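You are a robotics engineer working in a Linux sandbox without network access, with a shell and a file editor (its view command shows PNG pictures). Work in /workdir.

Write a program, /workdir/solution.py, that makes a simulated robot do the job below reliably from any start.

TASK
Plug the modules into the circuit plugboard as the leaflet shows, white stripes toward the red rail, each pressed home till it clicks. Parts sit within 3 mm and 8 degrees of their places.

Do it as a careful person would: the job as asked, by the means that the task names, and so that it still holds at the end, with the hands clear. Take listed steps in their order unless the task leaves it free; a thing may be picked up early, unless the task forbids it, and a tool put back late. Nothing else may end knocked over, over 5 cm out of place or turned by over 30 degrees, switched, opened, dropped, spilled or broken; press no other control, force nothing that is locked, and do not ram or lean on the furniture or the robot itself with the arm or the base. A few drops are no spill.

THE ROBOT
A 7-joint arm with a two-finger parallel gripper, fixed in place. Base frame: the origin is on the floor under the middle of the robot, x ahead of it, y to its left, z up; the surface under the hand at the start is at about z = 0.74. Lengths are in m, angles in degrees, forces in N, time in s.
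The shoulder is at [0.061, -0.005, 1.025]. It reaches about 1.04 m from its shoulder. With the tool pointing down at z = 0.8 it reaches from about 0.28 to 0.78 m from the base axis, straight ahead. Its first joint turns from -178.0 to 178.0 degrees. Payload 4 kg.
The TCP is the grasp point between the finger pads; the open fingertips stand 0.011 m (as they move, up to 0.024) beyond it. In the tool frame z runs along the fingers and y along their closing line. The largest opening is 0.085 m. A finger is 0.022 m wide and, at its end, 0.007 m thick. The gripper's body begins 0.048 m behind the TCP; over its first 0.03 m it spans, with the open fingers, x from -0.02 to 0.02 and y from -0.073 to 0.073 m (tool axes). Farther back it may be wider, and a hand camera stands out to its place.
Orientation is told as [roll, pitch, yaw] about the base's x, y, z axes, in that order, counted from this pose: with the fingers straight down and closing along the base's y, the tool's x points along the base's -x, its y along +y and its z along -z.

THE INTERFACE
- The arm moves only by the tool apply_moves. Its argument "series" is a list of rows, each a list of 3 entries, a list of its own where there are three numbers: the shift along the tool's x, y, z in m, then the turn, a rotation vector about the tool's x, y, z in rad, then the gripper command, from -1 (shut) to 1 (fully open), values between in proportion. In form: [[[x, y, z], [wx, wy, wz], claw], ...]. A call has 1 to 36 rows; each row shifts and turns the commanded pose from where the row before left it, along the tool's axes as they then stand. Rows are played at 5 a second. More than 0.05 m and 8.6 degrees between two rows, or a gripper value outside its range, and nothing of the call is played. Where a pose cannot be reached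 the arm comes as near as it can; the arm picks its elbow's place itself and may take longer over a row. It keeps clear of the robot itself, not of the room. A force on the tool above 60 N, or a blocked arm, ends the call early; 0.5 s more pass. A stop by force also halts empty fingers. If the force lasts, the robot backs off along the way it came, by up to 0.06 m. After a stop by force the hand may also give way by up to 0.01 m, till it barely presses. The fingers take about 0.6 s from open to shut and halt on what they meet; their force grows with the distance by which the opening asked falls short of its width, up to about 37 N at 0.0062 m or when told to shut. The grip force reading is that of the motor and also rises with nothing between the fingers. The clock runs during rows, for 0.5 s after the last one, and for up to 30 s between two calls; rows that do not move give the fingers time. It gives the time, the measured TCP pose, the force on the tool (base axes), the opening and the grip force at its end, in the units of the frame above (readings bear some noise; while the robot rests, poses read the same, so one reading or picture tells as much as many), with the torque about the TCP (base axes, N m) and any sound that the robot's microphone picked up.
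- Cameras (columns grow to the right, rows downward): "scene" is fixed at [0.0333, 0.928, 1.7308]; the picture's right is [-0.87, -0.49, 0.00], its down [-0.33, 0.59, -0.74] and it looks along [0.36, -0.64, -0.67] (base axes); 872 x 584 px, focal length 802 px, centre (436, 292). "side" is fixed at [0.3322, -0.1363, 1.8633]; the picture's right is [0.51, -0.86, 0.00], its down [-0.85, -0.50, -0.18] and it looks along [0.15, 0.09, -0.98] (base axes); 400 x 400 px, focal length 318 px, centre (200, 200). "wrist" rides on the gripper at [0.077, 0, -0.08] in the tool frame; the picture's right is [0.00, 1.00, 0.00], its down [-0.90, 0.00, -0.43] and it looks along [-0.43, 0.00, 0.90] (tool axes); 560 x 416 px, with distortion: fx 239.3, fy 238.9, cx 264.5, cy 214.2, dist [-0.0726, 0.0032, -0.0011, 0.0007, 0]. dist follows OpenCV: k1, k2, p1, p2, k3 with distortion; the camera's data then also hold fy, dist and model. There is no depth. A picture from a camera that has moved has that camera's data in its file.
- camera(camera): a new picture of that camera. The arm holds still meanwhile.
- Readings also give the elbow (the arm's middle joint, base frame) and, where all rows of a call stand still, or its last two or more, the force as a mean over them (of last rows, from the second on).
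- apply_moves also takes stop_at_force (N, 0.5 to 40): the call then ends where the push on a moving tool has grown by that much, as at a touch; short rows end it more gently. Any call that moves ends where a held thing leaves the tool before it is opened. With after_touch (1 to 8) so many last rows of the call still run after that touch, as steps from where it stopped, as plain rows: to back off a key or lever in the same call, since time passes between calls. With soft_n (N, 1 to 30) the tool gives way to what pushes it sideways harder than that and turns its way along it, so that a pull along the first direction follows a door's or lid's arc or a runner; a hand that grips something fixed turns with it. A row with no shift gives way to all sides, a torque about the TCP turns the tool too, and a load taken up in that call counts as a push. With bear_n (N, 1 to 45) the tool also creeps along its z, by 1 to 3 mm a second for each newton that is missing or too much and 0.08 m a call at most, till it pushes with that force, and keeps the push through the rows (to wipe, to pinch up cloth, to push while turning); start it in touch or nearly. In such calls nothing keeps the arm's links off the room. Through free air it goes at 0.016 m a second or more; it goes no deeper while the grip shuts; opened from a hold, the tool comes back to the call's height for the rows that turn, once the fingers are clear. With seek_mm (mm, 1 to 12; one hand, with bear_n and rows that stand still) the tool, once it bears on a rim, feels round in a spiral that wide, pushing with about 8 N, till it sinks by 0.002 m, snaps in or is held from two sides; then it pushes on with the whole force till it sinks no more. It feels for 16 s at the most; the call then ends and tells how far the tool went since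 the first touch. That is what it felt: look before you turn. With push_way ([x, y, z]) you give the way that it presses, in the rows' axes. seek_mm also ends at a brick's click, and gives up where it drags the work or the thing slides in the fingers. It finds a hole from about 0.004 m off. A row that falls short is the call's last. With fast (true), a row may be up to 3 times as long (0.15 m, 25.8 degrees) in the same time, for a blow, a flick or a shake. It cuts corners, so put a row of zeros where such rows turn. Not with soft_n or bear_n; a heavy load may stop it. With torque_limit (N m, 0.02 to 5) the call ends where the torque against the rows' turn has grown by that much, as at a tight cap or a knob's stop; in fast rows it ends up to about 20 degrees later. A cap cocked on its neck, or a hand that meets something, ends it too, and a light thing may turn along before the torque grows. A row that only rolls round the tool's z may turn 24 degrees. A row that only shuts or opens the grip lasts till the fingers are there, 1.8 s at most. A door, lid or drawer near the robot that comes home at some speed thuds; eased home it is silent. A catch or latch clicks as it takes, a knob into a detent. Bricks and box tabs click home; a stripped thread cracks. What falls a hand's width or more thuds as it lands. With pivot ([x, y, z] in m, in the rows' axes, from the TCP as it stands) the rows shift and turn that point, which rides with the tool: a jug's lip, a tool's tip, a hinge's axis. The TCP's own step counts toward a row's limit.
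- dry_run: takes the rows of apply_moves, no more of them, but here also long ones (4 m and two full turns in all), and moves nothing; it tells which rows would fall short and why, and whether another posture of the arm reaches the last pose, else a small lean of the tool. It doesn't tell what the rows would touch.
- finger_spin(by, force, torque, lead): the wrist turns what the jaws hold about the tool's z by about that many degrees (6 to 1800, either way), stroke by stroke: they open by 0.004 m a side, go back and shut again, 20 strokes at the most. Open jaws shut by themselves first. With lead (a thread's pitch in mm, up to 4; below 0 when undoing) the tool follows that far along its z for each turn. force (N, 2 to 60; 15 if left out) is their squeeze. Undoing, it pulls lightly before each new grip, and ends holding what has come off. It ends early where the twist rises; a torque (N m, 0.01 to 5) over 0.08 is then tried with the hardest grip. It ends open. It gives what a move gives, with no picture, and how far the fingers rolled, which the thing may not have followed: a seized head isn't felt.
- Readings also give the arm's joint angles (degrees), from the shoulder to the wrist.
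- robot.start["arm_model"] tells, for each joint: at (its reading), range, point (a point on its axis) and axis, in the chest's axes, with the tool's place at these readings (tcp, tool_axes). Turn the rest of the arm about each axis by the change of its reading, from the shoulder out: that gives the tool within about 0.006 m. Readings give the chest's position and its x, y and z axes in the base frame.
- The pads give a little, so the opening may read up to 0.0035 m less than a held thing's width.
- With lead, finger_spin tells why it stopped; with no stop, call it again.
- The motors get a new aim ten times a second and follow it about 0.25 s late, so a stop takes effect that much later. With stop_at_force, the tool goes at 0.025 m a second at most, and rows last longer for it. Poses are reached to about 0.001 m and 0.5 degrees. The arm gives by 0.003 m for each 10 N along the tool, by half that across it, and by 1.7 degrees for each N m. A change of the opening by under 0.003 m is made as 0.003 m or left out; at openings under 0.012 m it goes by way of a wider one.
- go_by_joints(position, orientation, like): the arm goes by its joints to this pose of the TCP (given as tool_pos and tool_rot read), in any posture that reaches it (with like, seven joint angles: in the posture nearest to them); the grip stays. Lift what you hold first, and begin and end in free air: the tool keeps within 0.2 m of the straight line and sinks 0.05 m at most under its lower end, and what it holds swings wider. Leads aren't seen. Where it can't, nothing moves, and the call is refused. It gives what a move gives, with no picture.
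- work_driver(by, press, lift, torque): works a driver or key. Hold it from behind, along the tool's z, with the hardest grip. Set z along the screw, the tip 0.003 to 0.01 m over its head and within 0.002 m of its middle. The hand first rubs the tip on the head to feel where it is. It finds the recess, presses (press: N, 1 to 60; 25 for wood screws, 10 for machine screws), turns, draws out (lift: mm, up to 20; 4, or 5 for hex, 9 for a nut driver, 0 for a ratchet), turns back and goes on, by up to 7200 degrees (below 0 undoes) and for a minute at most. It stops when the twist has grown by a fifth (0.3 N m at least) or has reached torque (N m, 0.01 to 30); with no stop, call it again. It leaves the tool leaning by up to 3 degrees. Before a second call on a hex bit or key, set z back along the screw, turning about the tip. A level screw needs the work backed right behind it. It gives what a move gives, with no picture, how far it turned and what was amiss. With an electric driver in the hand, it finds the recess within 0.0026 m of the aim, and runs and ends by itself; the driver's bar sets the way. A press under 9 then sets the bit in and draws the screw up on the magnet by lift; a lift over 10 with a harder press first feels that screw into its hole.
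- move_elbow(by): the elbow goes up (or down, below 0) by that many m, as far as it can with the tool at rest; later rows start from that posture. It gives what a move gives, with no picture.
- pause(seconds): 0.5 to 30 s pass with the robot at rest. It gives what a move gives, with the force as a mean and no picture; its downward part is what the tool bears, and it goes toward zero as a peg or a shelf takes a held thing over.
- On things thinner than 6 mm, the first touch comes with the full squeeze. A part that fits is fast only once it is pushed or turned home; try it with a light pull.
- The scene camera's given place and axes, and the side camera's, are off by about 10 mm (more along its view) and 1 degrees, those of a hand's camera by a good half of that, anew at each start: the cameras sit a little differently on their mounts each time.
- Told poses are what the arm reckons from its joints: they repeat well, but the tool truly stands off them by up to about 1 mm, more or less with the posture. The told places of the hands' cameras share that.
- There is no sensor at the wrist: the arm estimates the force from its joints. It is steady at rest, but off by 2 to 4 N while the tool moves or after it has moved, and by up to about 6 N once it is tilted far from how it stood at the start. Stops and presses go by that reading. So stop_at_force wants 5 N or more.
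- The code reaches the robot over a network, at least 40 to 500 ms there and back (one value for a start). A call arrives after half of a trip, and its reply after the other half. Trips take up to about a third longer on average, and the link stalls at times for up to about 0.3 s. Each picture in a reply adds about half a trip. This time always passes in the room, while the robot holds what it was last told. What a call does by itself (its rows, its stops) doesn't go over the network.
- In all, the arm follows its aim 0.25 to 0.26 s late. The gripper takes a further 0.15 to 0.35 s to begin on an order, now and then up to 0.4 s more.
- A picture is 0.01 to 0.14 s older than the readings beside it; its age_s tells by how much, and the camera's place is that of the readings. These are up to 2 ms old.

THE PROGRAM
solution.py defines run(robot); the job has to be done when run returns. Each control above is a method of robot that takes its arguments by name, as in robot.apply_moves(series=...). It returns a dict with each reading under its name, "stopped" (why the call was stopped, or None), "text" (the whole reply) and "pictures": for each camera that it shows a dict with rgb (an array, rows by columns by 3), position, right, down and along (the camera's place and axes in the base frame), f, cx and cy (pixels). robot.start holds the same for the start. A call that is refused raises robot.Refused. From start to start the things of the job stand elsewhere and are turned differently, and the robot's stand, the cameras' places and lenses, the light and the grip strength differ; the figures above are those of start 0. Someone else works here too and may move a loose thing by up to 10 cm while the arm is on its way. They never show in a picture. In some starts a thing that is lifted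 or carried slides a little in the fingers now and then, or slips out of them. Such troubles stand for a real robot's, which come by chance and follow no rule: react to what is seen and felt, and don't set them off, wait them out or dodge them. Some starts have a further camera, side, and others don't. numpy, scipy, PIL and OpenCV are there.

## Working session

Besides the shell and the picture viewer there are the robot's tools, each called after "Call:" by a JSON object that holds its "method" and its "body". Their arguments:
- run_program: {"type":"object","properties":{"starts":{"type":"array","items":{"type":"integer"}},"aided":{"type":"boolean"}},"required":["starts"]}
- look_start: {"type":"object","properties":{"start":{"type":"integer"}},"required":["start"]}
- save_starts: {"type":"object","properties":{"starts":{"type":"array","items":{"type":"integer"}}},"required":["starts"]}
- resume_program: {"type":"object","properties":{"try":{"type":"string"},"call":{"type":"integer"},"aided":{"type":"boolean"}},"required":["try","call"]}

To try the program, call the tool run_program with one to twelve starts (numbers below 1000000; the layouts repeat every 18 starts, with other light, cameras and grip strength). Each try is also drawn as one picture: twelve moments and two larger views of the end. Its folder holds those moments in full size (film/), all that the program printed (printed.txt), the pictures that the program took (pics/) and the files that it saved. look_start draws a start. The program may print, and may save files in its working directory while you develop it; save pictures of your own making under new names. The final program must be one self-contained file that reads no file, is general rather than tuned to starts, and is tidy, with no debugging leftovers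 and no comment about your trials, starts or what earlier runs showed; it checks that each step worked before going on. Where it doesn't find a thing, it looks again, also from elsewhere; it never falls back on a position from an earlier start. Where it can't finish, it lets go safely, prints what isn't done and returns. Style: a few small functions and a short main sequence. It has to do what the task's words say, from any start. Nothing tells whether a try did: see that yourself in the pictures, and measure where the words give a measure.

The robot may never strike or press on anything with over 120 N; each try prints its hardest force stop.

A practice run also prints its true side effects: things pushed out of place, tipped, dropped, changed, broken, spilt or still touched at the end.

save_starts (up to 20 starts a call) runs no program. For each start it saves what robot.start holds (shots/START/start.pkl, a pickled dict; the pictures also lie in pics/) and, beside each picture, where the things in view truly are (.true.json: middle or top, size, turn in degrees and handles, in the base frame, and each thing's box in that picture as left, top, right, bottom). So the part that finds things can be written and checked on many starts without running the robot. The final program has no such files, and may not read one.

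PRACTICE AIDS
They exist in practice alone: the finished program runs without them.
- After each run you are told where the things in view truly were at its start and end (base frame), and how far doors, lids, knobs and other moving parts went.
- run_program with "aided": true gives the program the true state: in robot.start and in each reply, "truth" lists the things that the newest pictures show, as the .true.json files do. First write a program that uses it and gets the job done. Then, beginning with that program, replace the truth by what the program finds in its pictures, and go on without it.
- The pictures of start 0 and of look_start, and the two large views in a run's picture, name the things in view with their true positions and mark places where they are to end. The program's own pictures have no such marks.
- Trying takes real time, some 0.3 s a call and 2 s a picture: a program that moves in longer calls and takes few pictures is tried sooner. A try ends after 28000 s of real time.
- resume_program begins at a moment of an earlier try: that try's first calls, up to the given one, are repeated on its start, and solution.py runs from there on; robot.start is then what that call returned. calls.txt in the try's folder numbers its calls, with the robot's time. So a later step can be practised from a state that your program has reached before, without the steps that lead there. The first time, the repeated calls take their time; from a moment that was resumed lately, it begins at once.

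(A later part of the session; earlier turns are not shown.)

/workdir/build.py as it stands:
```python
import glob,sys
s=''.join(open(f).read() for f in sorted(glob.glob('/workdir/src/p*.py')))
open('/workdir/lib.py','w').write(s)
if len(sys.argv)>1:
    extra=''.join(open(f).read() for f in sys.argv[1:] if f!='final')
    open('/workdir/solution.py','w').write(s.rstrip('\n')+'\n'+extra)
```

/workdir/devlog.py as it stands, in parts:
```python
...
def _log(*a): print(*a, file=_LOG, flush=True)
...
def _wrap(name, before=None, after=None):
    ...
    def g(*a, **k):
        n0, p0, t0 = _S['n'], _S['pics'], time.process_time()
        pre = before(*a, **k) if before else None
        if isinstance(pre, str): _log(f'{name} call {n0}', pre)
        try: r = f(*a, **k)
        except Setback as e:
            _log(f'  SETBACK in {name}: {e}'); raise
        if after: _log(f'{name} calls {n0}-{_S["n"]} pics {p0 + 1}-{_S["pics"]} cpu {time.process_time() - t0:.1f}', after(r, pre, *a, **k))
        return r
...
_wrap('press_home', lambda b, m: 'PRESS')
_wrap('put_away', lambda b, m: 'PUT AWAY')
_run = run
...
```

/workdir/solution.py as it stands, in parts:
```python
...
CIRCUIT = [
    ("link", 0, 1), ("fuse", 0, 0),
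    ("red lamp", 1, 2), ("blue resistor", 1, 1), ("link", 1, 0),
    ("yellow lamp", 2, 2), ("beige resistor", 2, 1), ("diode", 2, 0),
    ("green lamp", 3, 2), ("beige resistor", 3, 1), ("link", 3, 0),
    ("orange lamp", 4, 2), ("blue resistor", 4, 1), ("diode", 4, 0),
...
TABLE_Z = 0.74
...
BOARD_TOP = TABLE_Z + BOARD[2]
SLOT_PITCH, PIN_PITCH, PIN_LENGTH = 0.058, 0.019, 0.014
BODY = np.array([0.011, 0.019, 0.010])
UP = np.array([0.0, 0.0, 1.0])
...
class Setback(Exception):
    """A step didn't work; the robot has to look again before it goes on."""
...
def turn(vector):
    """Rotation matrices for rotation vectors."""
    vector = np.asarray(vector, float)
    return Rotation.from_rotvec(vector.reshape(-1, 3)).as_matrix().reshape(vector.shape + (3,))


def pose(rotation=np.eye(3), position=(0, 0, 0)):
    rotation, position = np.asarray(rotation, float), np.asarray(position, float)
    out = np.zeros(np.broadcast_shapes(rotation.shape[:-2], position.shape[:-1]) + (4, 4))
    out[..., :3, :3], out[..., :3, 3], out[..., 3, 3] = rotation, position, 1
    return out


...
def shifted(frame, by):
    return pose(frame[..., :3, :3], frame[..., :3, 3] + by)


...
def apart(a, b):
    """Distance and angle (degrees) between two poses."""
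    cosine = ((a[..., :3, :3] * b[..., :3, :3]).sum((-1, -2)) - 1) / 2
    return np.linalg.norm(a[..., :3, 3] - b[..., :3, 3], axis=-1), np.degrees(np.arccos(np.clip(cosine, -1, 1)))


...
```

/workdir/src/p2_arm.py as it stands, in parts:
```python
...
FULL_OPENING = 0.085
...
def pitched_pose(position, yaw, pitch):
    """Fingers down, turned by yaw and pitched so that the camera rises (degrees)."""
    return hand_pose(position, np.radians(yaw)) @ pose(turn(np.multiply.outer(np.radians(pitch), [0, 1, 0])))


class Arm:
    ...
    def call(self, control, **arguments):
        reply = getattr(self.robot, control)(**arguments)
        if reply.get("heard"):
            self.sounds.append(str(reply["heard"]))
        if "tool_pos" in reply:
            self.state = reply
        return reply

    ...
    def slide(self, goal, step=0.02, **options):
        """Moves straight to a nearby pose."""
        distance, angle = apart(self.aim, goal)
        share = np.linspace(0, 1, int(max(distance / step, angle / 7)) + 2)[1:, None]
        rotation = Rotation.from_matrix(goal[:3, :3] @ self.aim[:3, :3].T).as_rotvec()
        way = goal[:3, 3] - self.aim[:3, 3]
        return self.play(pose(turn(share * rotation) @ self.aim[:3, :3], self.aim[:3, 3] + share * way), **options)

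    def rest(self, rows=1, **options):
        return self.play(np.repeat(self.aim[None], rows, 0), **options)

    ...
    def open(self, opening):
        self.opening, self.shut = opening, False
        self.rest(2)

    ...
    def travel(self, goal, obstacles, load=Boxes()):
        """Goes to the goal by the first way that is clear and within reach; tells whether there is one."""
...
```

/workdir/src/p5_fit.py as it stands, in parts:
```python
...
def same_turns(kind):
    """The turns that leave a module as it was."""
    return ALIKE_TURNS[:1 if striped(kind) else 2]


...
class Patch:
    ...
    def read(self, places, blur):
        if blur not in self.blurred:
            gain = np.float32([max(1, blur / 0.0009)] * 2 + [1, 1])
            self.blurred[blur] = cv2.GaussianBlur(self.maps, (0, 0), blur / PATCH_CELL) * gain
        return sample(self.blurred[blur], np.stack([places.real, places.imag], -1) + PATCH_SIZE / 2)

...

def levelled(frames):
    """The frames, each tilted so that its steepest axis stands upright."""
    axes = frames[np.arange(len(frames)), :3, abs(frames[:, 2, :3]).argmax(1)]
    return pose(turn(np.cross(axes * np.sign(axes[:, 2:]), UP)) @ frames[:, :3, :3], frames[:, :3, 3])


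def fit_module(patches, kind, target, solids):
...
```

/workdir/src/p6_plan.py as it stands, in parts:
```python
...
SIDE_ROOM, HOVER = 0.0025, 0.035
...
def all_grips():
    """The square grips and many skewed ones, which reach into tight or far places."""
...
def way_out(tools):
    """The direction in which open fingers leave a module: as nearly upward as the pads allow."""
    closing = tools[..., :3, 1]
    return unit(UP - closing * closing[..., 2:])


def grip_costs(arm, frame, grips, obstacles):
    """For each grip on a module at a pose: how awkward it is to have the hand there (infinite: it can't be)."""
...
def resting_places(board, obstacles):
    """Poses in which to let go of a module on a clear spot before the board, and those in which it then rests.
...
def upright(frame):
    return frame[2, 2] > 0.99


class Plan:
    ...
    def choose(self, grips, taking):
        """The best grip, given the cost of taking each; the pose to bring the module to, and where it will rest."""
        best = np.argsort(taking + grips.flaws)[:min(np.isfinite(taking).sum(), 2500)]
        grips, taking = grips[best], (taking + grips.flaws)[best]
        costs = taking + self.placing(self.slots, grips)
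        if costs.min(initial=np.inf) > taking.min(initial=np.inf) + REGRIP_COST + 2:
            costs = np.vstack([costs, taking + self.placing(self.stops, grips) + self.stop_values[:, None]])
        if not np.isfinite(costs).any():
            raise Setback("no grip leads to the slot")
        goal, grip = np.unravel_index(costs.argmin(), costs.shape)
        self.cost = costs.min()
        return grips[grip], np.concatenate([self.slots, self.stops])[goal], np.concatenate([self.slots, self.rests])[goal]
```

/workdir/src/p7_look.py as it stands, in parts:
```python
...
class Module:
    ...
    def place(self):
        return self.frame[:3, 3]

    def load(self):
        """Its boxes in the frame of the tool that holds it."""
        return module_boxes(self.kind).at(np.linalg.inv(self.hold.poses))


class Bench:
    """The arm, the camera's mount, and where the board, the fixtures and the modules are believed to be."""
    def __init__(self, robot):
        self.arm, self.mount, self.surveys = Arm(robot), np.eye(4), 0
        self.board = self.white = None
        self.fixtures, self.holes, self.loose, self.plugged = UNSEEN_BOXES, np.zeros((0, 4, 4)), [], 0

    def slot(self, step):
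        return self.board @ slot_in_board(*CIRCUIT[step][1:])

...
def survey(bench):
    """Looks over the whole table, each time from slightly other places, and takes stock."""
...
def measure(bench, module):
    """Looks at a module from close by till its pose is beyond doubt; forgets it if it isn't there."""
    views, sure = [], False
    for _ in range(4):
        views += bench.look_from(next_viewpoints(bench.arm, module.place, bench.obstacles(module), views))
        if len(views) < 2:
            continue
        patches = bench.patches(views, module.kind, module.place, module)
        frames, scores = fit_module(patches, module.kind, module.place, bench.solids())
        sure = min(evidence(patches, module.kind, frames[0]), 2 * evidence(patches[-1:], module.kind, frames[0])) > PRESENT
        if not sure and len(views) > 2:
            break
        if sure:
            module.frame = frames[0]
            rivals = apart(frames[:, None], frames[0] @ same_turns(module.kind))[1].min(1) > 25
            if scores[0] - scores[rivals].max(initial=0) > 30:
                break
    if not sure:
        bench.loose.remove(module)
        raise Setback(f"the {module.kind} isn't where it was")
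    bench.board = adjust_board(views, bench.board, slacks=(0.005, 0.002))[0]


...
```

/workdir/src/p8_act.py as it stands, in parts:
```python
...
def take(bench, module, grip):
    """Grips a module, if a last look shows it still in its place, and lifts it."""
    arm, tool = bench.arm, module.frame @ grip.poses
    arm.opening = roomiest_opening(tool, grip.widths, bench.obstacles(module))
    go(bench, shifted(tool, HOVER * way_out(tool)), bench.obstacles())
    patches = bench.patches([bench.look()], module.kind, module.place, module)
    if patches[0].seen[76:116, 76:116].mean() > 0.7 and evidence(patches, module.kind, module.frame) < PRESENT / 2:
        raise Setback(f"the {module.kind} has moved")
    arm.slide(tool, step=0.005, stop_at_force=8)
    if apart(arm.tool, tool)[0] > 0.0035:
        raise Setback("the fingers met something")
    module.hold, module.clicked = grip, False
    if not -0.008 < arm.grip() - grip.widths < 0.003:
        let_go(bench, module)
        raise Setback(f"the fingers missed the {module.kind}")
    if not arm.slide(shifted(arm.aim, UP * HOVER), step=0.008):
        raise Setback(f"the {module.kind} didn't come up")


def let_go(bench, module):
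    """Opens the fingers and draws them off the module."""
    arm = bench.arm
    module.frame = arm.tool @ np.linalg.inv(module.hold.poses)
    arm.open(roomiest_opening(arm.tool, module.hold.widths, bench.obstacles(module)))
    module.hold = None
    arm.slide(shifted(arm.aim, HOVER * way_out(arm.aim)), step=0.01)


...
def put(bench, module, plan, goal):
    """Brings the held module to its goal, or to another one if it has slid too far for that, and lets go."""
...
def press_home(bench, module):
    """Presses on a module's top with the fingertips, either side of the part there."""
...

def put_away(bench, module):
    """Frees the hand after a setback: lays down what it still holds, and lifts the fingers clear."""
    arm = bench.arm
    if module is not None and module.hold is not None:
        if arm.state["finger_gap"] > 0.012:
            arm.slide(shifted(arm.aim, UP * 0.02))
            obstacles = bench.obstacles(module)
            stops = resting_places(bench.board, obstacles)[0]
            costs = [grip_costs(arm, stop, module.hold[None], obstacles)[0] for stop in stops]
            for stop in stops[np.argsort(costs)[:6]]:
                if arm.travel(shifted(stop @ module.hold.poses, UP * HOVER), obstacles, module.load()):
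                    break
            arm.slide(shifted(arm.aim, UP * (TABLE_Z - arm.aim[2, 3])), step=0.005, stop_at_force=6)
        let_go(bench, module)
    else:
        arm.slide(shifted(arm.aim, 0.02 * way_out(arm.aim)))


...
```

```bash
cd /workdir && cp -r src src_bak2 && python3 - <<'E'
import re
def sub(f,a,b,n=1):
    s=open(f).read(); assert s.count(a)>=1,(f,a); open(f,'w').write(s.replace(a,b,n))
# upright modules stand level
sub('src/p5_fit.py','''def levelled(frames):
    """The frames, each tilted so that its steepest axis stands upright."""
    axes = frames[np.arange(len(frames)), :3, abs(frames[:, 2, :3]).argmax(1)]
    return pose(turn(np.cross(axes * np.sign(axes[:, 2:]), UP)) @ frames[:, :3, :3], frames[:, :3, 3])
''','''def levelled(frames):
    """The frames, each tilted about its upper face till that lies level."""
    axes = frames[np.arange(len(frames)), :3, abs(frames[:, 2, :3]).argmax(1)]
    axes = axes * np.sign(axes[:, 2:])
    return pose(turn(np.cross(axes, UP)) @ frames[:, :3, :3], frames[:, :3, 3] + (axes - UP) * BODY[2])
''')
sub('src/p7_look.py','''            module.frame = frames[0]
            rivals''','''            module.frame = levelled(frames)[0] if upright(frames[0]) else frames[0]
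            rivals''')
sub('src/p7_look.py','''    if not sure:
        bench.loose.remove(module)
        raise''','''    if not sure:
        raise''')
sub('src/p7_look.py','''; forgets it if it isn't there."""''','''."""''')
sub('src/p7_look.py','''        self.board = self.white = None
''','''        self.board = self.white = self.held = None
        self.mishaps = np.zeros((0, 4, 4))
''')
sub('src/p6_plan.py','''the pose to bring the module to, and where it will rest."""''','''and the pose to bring the module to."""''')
sub('src/p6_plan.py',''', np.concatenate([self.slots, self.rests])[goal]''','')
s=open('src/p8_act.py').read()
a=s.index('def put_away'); 
s=s[:a]+'''def free_hand(bench):
    """Lays down what the hand still holds, and lifts the fingers clear."""
    arm, module = bench.arm, bench.held
    arm.slide(shifted(arm.aim, 0.02 * (way_out(arm.aim) if module is None else UP)))
    if module is not None and arm.state["finger_gap"] > 0.012:
        obstacles = bench.obstacles(module)
        stops = resting_places(bench.board, obstacles)[0]
        costs = [grip_costs(arm, stop, module.hold[None], obstacles)[0] for stop in stops]
        tools = stops[np.argsort(costs)[:6]] @ module.hold.poses
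        any(arm.travel(shifted(tool, UP * HOVER), obstacles, module.load()) for tool in tools)
        arm.slide(shifted(arm.aim, UP * (TABLE_Z - arm.aim[2, 3])), step=0.005, stop_at_force=6)
    if module is not None:
        let_go(bench, module)


# ---------------------------------------------------------------- the job

def move_on(bench, module):
    """Takes a module by the best grip that hasn't failed yet, and brings it to the next slot or nearer to that."""
    plan, grips = bench.plan(module), all_grips()
    costs = grip_costs(bench.arm, module.frame, grips, plan.obstacles)
    for mishap in bench.mishaps:
        distance, angle = apart(module.frame @ grips.poses, mishap)
        costs += 6 * np.exp(-(distance / 0.01) ** 2 - (angle / 20) ** 2)
    grip, goal = plan.choose(grips, costs)
    bench.mishaps.append(module.frame @ grip.poses)
    take(bench, module, grip)
    put(bench, module, plan, goal)
    bench.mishaps.pop()


def plug_in(bench, module):
    """Works a module into the next slot, in as many grips as it takes, and checks that it is home."""
    presses = 0
    for _ in range(9):
        measure(bench, module)
        slots = bench.slot(bench.plugged) @ same_turns(module.kind)
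        offset, askew = module.place - slots[0, :3, 3], apart(slots, module.frame)[1].min()
        if np.linalg.norm(offset[:2]) > 0.004 or offset[2] > PIN_LENGTH - 0.002 or askew > 12:
            move_on(bench, module)
        elif offset[2] < 0.002 and (module.clicked or presses):
            return
        else:
            press_home(bench, module)
            presses += 1
    raise Setback(f"the {module.kind} doesn't get home")


def next_module(bench, attempt):
    """A module for the next step: one that lies on the board, else the most upright; on later attempts, another."""
    kind = CIRCUIT[bench.plugged][0]
    modules = [module for module in bench.loose if module.kind == kind]
    if not modules:
        raise Setback(f"no {kind} is to be seen")
    modules.sort(key=lambda module: (module.place[2] < BOARD_TOP + BODY[2] / 2, -module.frame[2, 2]))
    return modules[attempt // 2 % len(modules)]


def withdraw(bench):
    """Frees the hand and parks it high above the table."""
    try:
        free_hand(bench)
        bench.arm.opening = FULL_OPENING
        bench.arm.travel(pitched_pose((0.45, bench.arm.aim[1, 3] / 2, 1.0), 180, 0), bench.obstacles())
    except Setback as setback:
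        print(f"The hand isn't parked: {setback}.")


def run(robot):
    bench, attempt = Bench(robot), 0
    while bench.plugged < len(CIRCUIT) and attempt < 8:
        try:
            if attempt:
                free_hand(bench)
            if attempt or not bench.loose:
                survey(bench)
            module = next_module(bench, attempt)
            plug_in(bench, module)
            bench.loose.remove(module)
            bench.plugged, attempt = bench.plugged + 1, 0
        except Setback as setback:
            print(f"Step {bench.plugged + 1}: {setback}.")
            attempt += 1
    withdraw(bench)
    for kind, column, row in CIRCUIT[bench.plugged:]:
        print(f"Not done: the {kind} in column {column + 1}, row {row + 1}.")
'''
open('src/p8_act.py','w').write(s)
sub('src/p7_look.py','''        self.mishaps = np.zeros((0, 4, 4))
''','''        self.mishaps = []
''')
sub('src/p8_act.py','''    module.hold, module.clicked = grip, False
''','''    bench.held, module.hold, module.clicked = module, grip, False
''')
sub('src/p8_act.py','''    module.hold = None
''','''    bench.held = module.hold = None
''')
sub('src/p2_arm.py','''        reply = getattr(self.robot, control)(**arguments)
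''','''        try:
            reply = getattr(self.robot, control)(**arguments)
        except self.robot.Refused as refusal:
            raise Setback(f"{control} was refused ({refusal})") from refusal
''')
sub('devlog.py',"_wrap('put_away', lambda b, m: 'PUT AWAY')","_wrap('free_hand', lambda b: 'FREE HAND')")
sub('devlog.py',"""        except Setback as e:
            _log(f'  SETBACK in {name}: {e}'); raise""","""        except Setback as e:
            if not hasattr(e, 'told'): _log(f'  SETBACK in {name} call {_S["n"]} pic {_S["pics"]}: {e} {_EVS[-6:]}')
            e.told = 1; pickle.dump(_EV, open('events.pkl', 'wb')); raise""")
E
python3 build.py devlog.py && python3 -c "import ast;ast.parse(open('solution.py').read())" && sed -n 1,14p runs/012_start0/calls.txt; tail -3 runs/012_start0/calls.txt
```

```text
1 0.1 s dry_run
2 5.8 s apply_moves
3 5.9 s camera
4 6.1 s dry_run
5 7.7 s apply_moves
6 7.7 s camera
7 7.9 s dry_run
8 11.3 s apply_moves
9 11.4 s camera
10 11.5 s dry_run
11 13.5 s apply_moves
12 13.6 s camera
13 13.7 s dry_run
14 19.0 s apply_moves
463 657.6 s camera
464 658.7 s dry_run
465 660.8 s apply_moves
```

```bash
cd /workdir && sed -i 's/arm.slide(shifted(arm.aim, 0.02 \* (way_out/arm.slide(shifted(arm.aim, HOVER * (way_out/' src/p8_act.py && python3 build.py devlog.py && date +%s > t0.txt
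```

```text
(no output)
```

Call:
{"method": "run_program", "body": {"starts": [2,11,12], "aided": true}}

```text
start 2: the program ran to its end; ended at 2280 s after 1699 calls; force stops 0; side effects: none; picture: runs/013_start2/film.png
truly, at the start (base frame, m): circuit plugboard middle [0.683, 0.024, 0.755], turned -95.0 degrees; fuse module middle [0.647, 0.287, 0.766], turned -91.0 degrees; link module middle [0.645, -0.3, 0.765], turned -90.0 degrees; link module middle [0.827, -0.264, 0.752], turned -4.0 degrees; blue resistor module middle [0.579, 0.354, 0.766], turned -91.0 degrees; red lamp module middle [0.635, 0.237, 0.76], turned -92.0 degrees; diode module middle [0.568, 0.47, 0.756], turned 100.0 degrees; beige resistor module middle [0.442, -0.42, 0.751], turned 169.0 degrees; yellow lamp module middle [0.577, 0.289, 0.769], turned -91.0 degrees; link module middle [0.655, -0.15, 0.759], turned 150.0 degrees; beige resistor module middle [0.65, 0.417, 0.766], turned 89.0 degrees; green lamp module middle [0.606, -0.415, 0.767], turned 58.0 degrees; diode module middle [0.575, -0.365, 0.766], turned -90.0 degrees; blue resistor module middle [0.489, -0.359, 0.751], turned 101.0 degrees; orange lamp module middle [0.678, 0.468, 0.76], turned 89.0 degrees; right module tray middle [0.665, -0.3, 0.75], turned -90.0 degrees
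truly, at the end (base frame, m): circuit plugboard middle [0.684, 0.024, 0.755], turned -95.0 degrees; fuse module middle [0.751, 0.135, 0.775], turned -95.0 degrees; link module middle [0.747, 0.077, 0.774], turned -95.0 degrees; link module middle [0.693, 0.139, 0.774], turned -95.0 degrees; blue resistor module middle [0.689, 0.082, 0.775], turned -95.0 degrees; red lamp module middle [0.631, 0.086, 0.778], turned -95.0 degrees; diode module middle [0.568, 0.47, 0.756], turned 110.0 degrees; beige resistor module middle [0.68, -0.034, 0.78], turned -95.0 degrees; yellow lamp module middle [0.626, 0.028, 0.778], turned -95.0 degrees; link module middle [0.696, 0.201, 0.761], turned -145.0 degrees; beige resistor module middle [0.684, 0.024, 0.776], turned -95.0 degrees; green lamp module middle [0.622, -0.029, 0.778], turned -95.0 degrees; diode module middle [0.742, 0.019, 0.775], turned -95.0 degrees; blue resistor module middle [0.489, -0.359, 0.751], turned 101.0 degrees; orange lamp module middle [0.679, 0.468, 0.76], turned 89.0 degrees; right module tray middle [0.665, -0.3, 0.75], turned -90.0 degrees
truly, parts that move: sandwich press switch turns from -7 (shut) to 7 (open) degrees: -7 at the start, -7 to -7 on the way, -7 at the end
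Step 1: no link is to be seen.
Step 1: the link isn't where it was.
Step 1: the link doesn't get home.
Step 1: the link isn't where it was.
Step 1: the link isn't where it was.
Step 5: no link is to be seen.
Step 10: the beige resistor doesn't get home.
Step 10: the beige resistor doesn't get home.
Step 10: the beige resistor doesn't get home.
Step 10: the beige resistor doesn't get home.
Step 10: the beige resistor doesn't get home.
Step 10: the beige resistor doesn't get home.
Step 10: the beige resistor doesn't get home.
Step 10: the beige resistor doesn't get home.
Not done: the beige resistor in column 4, row 2.
Not done: the link in column 4, row 1.
Not done: the orange lamp in column 5, row 3.
Not done: the blue resistor in column 5, row 2.
Not done: the diode in column 5, row 1.

start 11: the program ran to its end; ended at 957 s after 655 calls; force stops 0; side effects: none; picture: runs/013_start11/film.png
truly, at the start (base frame, m): circuit plugboard middle [0.609, 0.105, 0.755], turned -179.0 degrees; fuse module middle [0.595, 0.325, 0.766], turned -90.0 degrees; link module middle [0.595, -0.25, 0.765], turned -90.0 degrees; link module middle [0.665, -0.185, 0.765], turned -90.0 degrees; blue resistor module middle [0.491, 0.499, 0.764], turned 106.0 degrees; red lamp module middle [0.755, 0.36, 0.768], turned 67.0 degrees; diode module middle [0.525, 0.455, 0.766], turned -90.0 degrees; beige resistor module middle [0.494, -0.126, 0.762], turned -91.0 degrees; yellow lamp module middle [0.525, 0.325, 0.769], turned -90.0 degrees; link module middle [0.612, -0.367, 0.76], turned -90.0 degrees; beige resistor module middle [0.645, 0.527, 0.76], turned 90.0 degrees; green lamp module middle [0.581, -0.095, 0.751], turned -63.0 degrees; diode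 module middle [0.525, -0.315, 0.766], turned -90.0 degrees; blue resistor module middle [0.525, -0.25, 0.766], turned -90.0 degrees; orange lamp module middle [0.595, 0.39, 0.769], turned -90.0 degrees; sandwich press switch middle [0.52, -0.659, 0.928], turned to -7.0 degrees (shut -7.0, open 7.0)
truly, at the end (base frame, m): circuit plugboard middle [0.605, 0.102, 0.755], turned -179.0 degrees; fuse module middle [0.722, 0.046, 0.775], turned 1.0 degrees; link module middle [0.664, 0.045, 0.775], turned 1.0 degrees; link module middle [0.721, 0.104, 0.774], turned -179.0 degrees; blue resistor module middle [0.489, 0.1, 0.775], turned -179.0 degrees; red lamp module middle [0.662, 0.161, 0.778], turned -179.0 degrees; diode module middle [0.606, 0.044, 0.775], turned -179.0 degrees; beige resistor module middle [0.605, 0.102, 0.775], turned -179.0 degrees; yellow lamp module middle [0.604, 0.16, 0.778], turned -179.0 degrees; link module middle [0.548, 0.043, 0.774], turned -179.0 degrees; beige resistor module middle [0.547, 0.102, 0.775], turned -179.0 degrees; green lamp module middle [0.546, 0.16, 0.778], turned -179.0 degrees; diode module middle [0.49, 0.042, 0.775], turned -179.0 degrees; blue resistor module middle [0.663, 0.103, 0.775], turned 1.0 degrees; orange lamp module middle [0.488, 0.158, 0.778], turned -179.0 degrees; right module tray middle [0.615, -0.25, 0.75], turned -90.0 degrees
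truly, parts that move: sandwich press switch turns from -7 (shut) to 7 (open) degrees: -7 at the start, -7 to -7 on the way, -7 at the end
Step 11: no link is to be seen.
Step 11: the arm was stopped on its way.
Step 11: no link is to be seen.

start 12: the program ran to its end; ended at 1094 s after 570 calls; force stops 0; side effects: none; picture: runs/013_start12/film.png
truly, at the start (base frame, m): circuit plugboard middle [0.596, 0.186, 0.755], turned -176.0 degrees; fuse module middle [0.595, 0.425, 0.766], turned -90.0 degrees; link module middle [0.743, -0.04, 0.757], turned 84.0 degrees; link module middle [0.56, -0.032, 0.756], turned 93.0 degrees; blue resistor module middle [0.433, 0.597, 0.751], turned 158.0 degrees; red lamp module middle [0.665, 0.425, 0.769], turned -90.0 degrees; diode module middle [0.525, 0.555, 0.766], turned -90.0 degrees; beige resistor module middle [0.51, -0.268, 0.756], turned 120.0 degrees; yellow lamp module middle [0.504, 0.597, 0.767], turned -92.0 degrees; link module middle [0.595, -0.085, 0.765], turned -90.0 degrees; beige resistor module middle [0.61, 0.692, 0.758], turned 14.0 degrees; green lamp module middle [0.626, -0.33, 0.751], turned 90.0 degrees; diode module middle [0.525, -0.215, 0.766], turned -90.0 degrees; blue resistor module middle [0.525, -0.15, 0.766], turned -90.0 degrees; orange lamp module middle [0.582, 0.378, 0.767], turned 80.0 degrees; left module tray middle [0.615, 0.49, 0.75], turned -90.0 degrees
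truly, at the end (base frame, m): circuit plugboard middle [0.595, 0.185, 0.755], turned -176.0 degrees; fuse module middle [0.714, 0.136, 0.775], turned 4.0 degrees; link module middle [0.657, 0.132, 0.774], turned -176.0 degrees; link module middle [0.541, 0.123, 0.774], turned 4.0 degrees; blue resistor module middle [0.479, 0.177, 0.775], turned -176.0 degrees; red lamp module middle [0.648, 0.248, 0.778], turned -176.0 degrees; diode module middle [0.483, 0.119, 0.775], turned -176.0 degrees; beige resistor module middle [0.594, 0.186, 0.775], turned -176.0 degrees; yellow lamp module middle [0.59, 0.244, 0.778], turned -176.0 degrees; link module middle [0.71, 0.194, 0.775], turned -176.0 degrees; beige resistor module middle [0.537, 0.182, 0.775], turned -176.0 degrees; green lamp module middle [0.532, 0.239, 0.778], turned -176.0 degrees; diode module middle [0.599, 0.128, 0.775], turned -176.0 degrees; blue resistor module middle [0.652, 0.189, 0.775], turned 4.0 degrees; orange lamp module middle [0.475, 0.235, 0.778], turned -176.0 degrees; right module tray middle [0.615, -0.15, 0.75], turned -90.0 degrees
```

```bash
cd /workdir; ls runs | tail -3; for d in runs/013*; do echo $d; grep -E "SETBACK|PRESS|^end|Trace|^survey" $d/log.txt | cut -c1-200; done
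```

```text
013_start11
013_start12
013_start2
runs/013_start11
survey calls 0-45 pics 1-15 cpu 44.3 board [0.6091 0.1051 0.77  ] -178.7 mount [ 0.0038 -0.0032 -0.0014] boxes 21 holes 6 modules 13/14
survey calls 409-439 pics 98-107 cpu 12.7 board [0.6064 0.1036 0.77  ] -179.3 mount [ 0.0038 -0.0032 -0.0014] boxes 21 holes 12 modules 4/4
  SETBACK in put call 472 pic 113: the arm was stopped on its way []
survey calls 475-505 pics 114-123 cpu 14.0 board [0.6064 0.1035 0.77  ] -179.3 mount [ 0.0038 -0.0032 -0.0014] boxes 21 holes 11 modules 3/4
survey calls 506-536 pics 124-133 cpu 15.2 board [0.6064 0.1035 0.77  ] -179.3 mount [ 0.0038 -0.0032 -0.0014] boxes 21 holes 11 modules 4/4
press_home call 563 PRESS
end 655 calls 160 pics 957.2 s, cpu 150
runs/013_start12
survey calls 0-45 pics 1-15 cpu 43.3 board [0.5949 0.1856 0.7703] -175.6 mount [-0.0028  0.0026 -0.0043] boxes 21 holes 8 modules 14/14
press_home call 454 PRESS
end 570 calls 133 pics 1093.5 s, cpu 112
runs/013_start2
survey calls 0-45 pics 1-15 cpu 35.5 board [0.6824 0.023  0.7702] -94.7 mount [-0.0097  0.0001  0.0081] boxes 21 holes 8 modules 11/14
survey calls 46-76 pics 16-25 cpu 37.1 board [0.6825 0.0229 0.7702] -94.7 mount [-0.0097  0.0001  0.0081] boxes 21 holes 8 modules 14/14
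  SETBACK in measure call 85 pic 28: the link isn't where it was [27, -7, 26, 30]
survey calls 86-116 pics 29-38 cpu 34.1 board [0.6825 0.023  0.7702] -94.7 mount [-0.0097  0.0001  0.0081] boxes 21 holes 8 modules 13/14
press_home call 161 PRESS
press_home call 172 PRESS
press_home call 183 PRESS
press_home call 194 PRESS
press_home call 205 PRESS
press_home call 216 PRESS
press_home call 227 PRESS
  SETBACK in plug_in call 232 pic 60: the link doesn't get home []
survey calls 233-263 pics 61-70 cpu 29.2 board [0.6827 0.023  0.7702] -94.7 mount [-0.0097  0.0001  0.0081] boxes 21 holes 8 modules 14/14
  SETBACK in measure call 272 pic 73: the link isn't where it was [18, -9, 21, -5]
survey calls 273-303 pics 74-83 cpu 32.7 board [0.6825 0.023  0.7702] -94.7 mount [-0.0097  0.0001  0.0081] boxes 21 holes 8 modules 14/14
  SETBACK in measure call 312 pic 86: the link isn't where it was [31, -5, 15, -5]
survey calls 313-343 pics 87-96 cpu 28.9 board [0.6825 0.023  0.7702] -94.7 mount [-0.0097  0.0001  0.0081] boxes 21 holes 8 modules 12/14
press_home call 407 PRESS
survey calls 515-545 pics 134-143 cpu 27.0 board [0.6822 0.0233 0.7702] -94.7 mount [-0.0097  0.0001  0.0081] boxes 21 holes 10 modules 10/10
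press_home call 704 PRESS
press_home call 715 PRESS
press_home call 726 PRESS
press_home call 737 PRESS
press_home call 748 PRESS
press_home call 759 PRESS
press_home call 770 PRESS
press_home call 781 PRESS
  SETBACK in plug_in call 786 pic 194: the beige resistor doesn't get home []
survey calls 787-817 pics 195-204 cpu 16.5 board [0.6823 0.0234 0.7702] -94.6 mount [-0.0097  0.0001  0.0081] boxes 21 holes 14 modules 5/5
press_home call 823 PRESS
press_home call 834 PRESS
press_home call 845 PRESS
press_home call 856 PRESS
press_home call 867 PRESS
press_home call 878 PRESS
press_home call 889 PRESS
press_home call 900 PRESS
press_home call 911 PRESS
  SETBACK in plug_in call 916 pic 222: the beige resistor doesn't get home []
survey calls 917-947 pics 223-232 cpu 19.1 board [0.6824 0.0236 0.7702] -94.6 mount [-0.0097  0.0001  0.0081] boxes 21 holes 14 modules 5/5
press_home call 953 PRESS
press_home call 964 PRESS
press_home call 975 PRESS
press_home call 986 PRESS
press_home call 997 PRESS
press_home call 1008 PRESS
press_home call 1019 PRESS
press_home call 1030 PRESS
press_home call 1041 PRESS
  SETBACK in plug_in call 1046 pic 250: the beige resistor doesn't get home []
survey calls 1047-1077 pics 251-260 cpu 16.9 board [0.6827 0.0235 0.7702] -94.5 mount [-0.0097  0.0001  0.0081] boxes 21 holes 14 modules 5/5
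press_home call 1083 PRESS
press_home call 1094 PRESS
press_home call 1105 PRESS
press_home call 1116 PRESS
press_home call 1127 PRESS
press_home call 1138 PRESS
press_home call 1149 PRESS
press_home call 1160 PRESS
press_home call 1171 PRESS
  SETBACK in plug_in call 1176 pic 278: the beige resistor doesn't get home []
survey calls 1177-1207 pics 279-288 cpu 22.1 board [0.6826 0.0235 0.7702] -94.7 mount [-0.0097  0.0001  0.0081] boxes 21 holes 14 modules 5/5
press_home call 1213 PRESS
press_home call 1224 PRESS
press_home call 1235 PRESS
press_home call 1246 PRESS
press_home call 1257 PRESS
press_home call 1268 PRESS
press_home call 1279 PRESS
press_home call 1290 PRESS
press_home call 1301 PRESS
  SETBACK in plug_in call 1306 pic 306: the beige resistor doesn't get home []
survey calls 1307-1337 pics 307-316 cpu 23.1 board [0.683  0.0234 0.7702] -94.6 mount [-0.0097  0.0001  0.0081] boxes 21 holes 14 modules 5/5
press_home call 1343 PRESS
press_home call 1354 PRESS
press_home call 1365 PRESS
press_home call 1376 PRESS
press_home call 1387 PRESS
press_home call 1398 PRESS
press_home call 1409 PRESS
press_home call 1420 PRESS
press_home call 1431 PRESS
  SETBACK in plug_in call 1436 pic 334: the beige resistor doesn't get home []
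survey calls 1437-1467 pics 335-344 cpu 22.6 board [0.6827 0.0236 0.7702] -94.6 mount [-0.0097  0.0001  0.0081] boxes 21 holes 14 modules 5/5
press_home call 1473 PRESS
press_home call 1484 PRESS
press_home call 1495 PRESS
press_home call 1506 PRESS
press_home call 1517 PRESS
press_home call 1528 PRESS
press_home call 1539 PRESS
press_home call 1550 PRESS
press_home call 1561 PRESS
  SETBACK in plug_in call 1566 pic 362: the beige resistor doesn't get home []
survey calls 1567-1597 pics 363-372 cpu 21.7 board [0.6827 0.0235 0.7702] -94.6 mount [-0.0097  0.0001  0.0081] boxes 21 holes 14 modules 5/5
press_home call 1603 PRESS
press_home call 1614 PRESS
press_home call 1625 PRESS
press_home call 1636 PRESS
press_home call 1647 PRESS
press_home call 1658 PRESS
press_home call 1669 PRESS
press_home call 1680 PRESS
press_home call 1691 PRESS
  SETBACK in plug_in call 1696 pic 390: the beige resistor doesn't get home []
end 1699 calls 390 pics 2279.5 s, cpu 509
```

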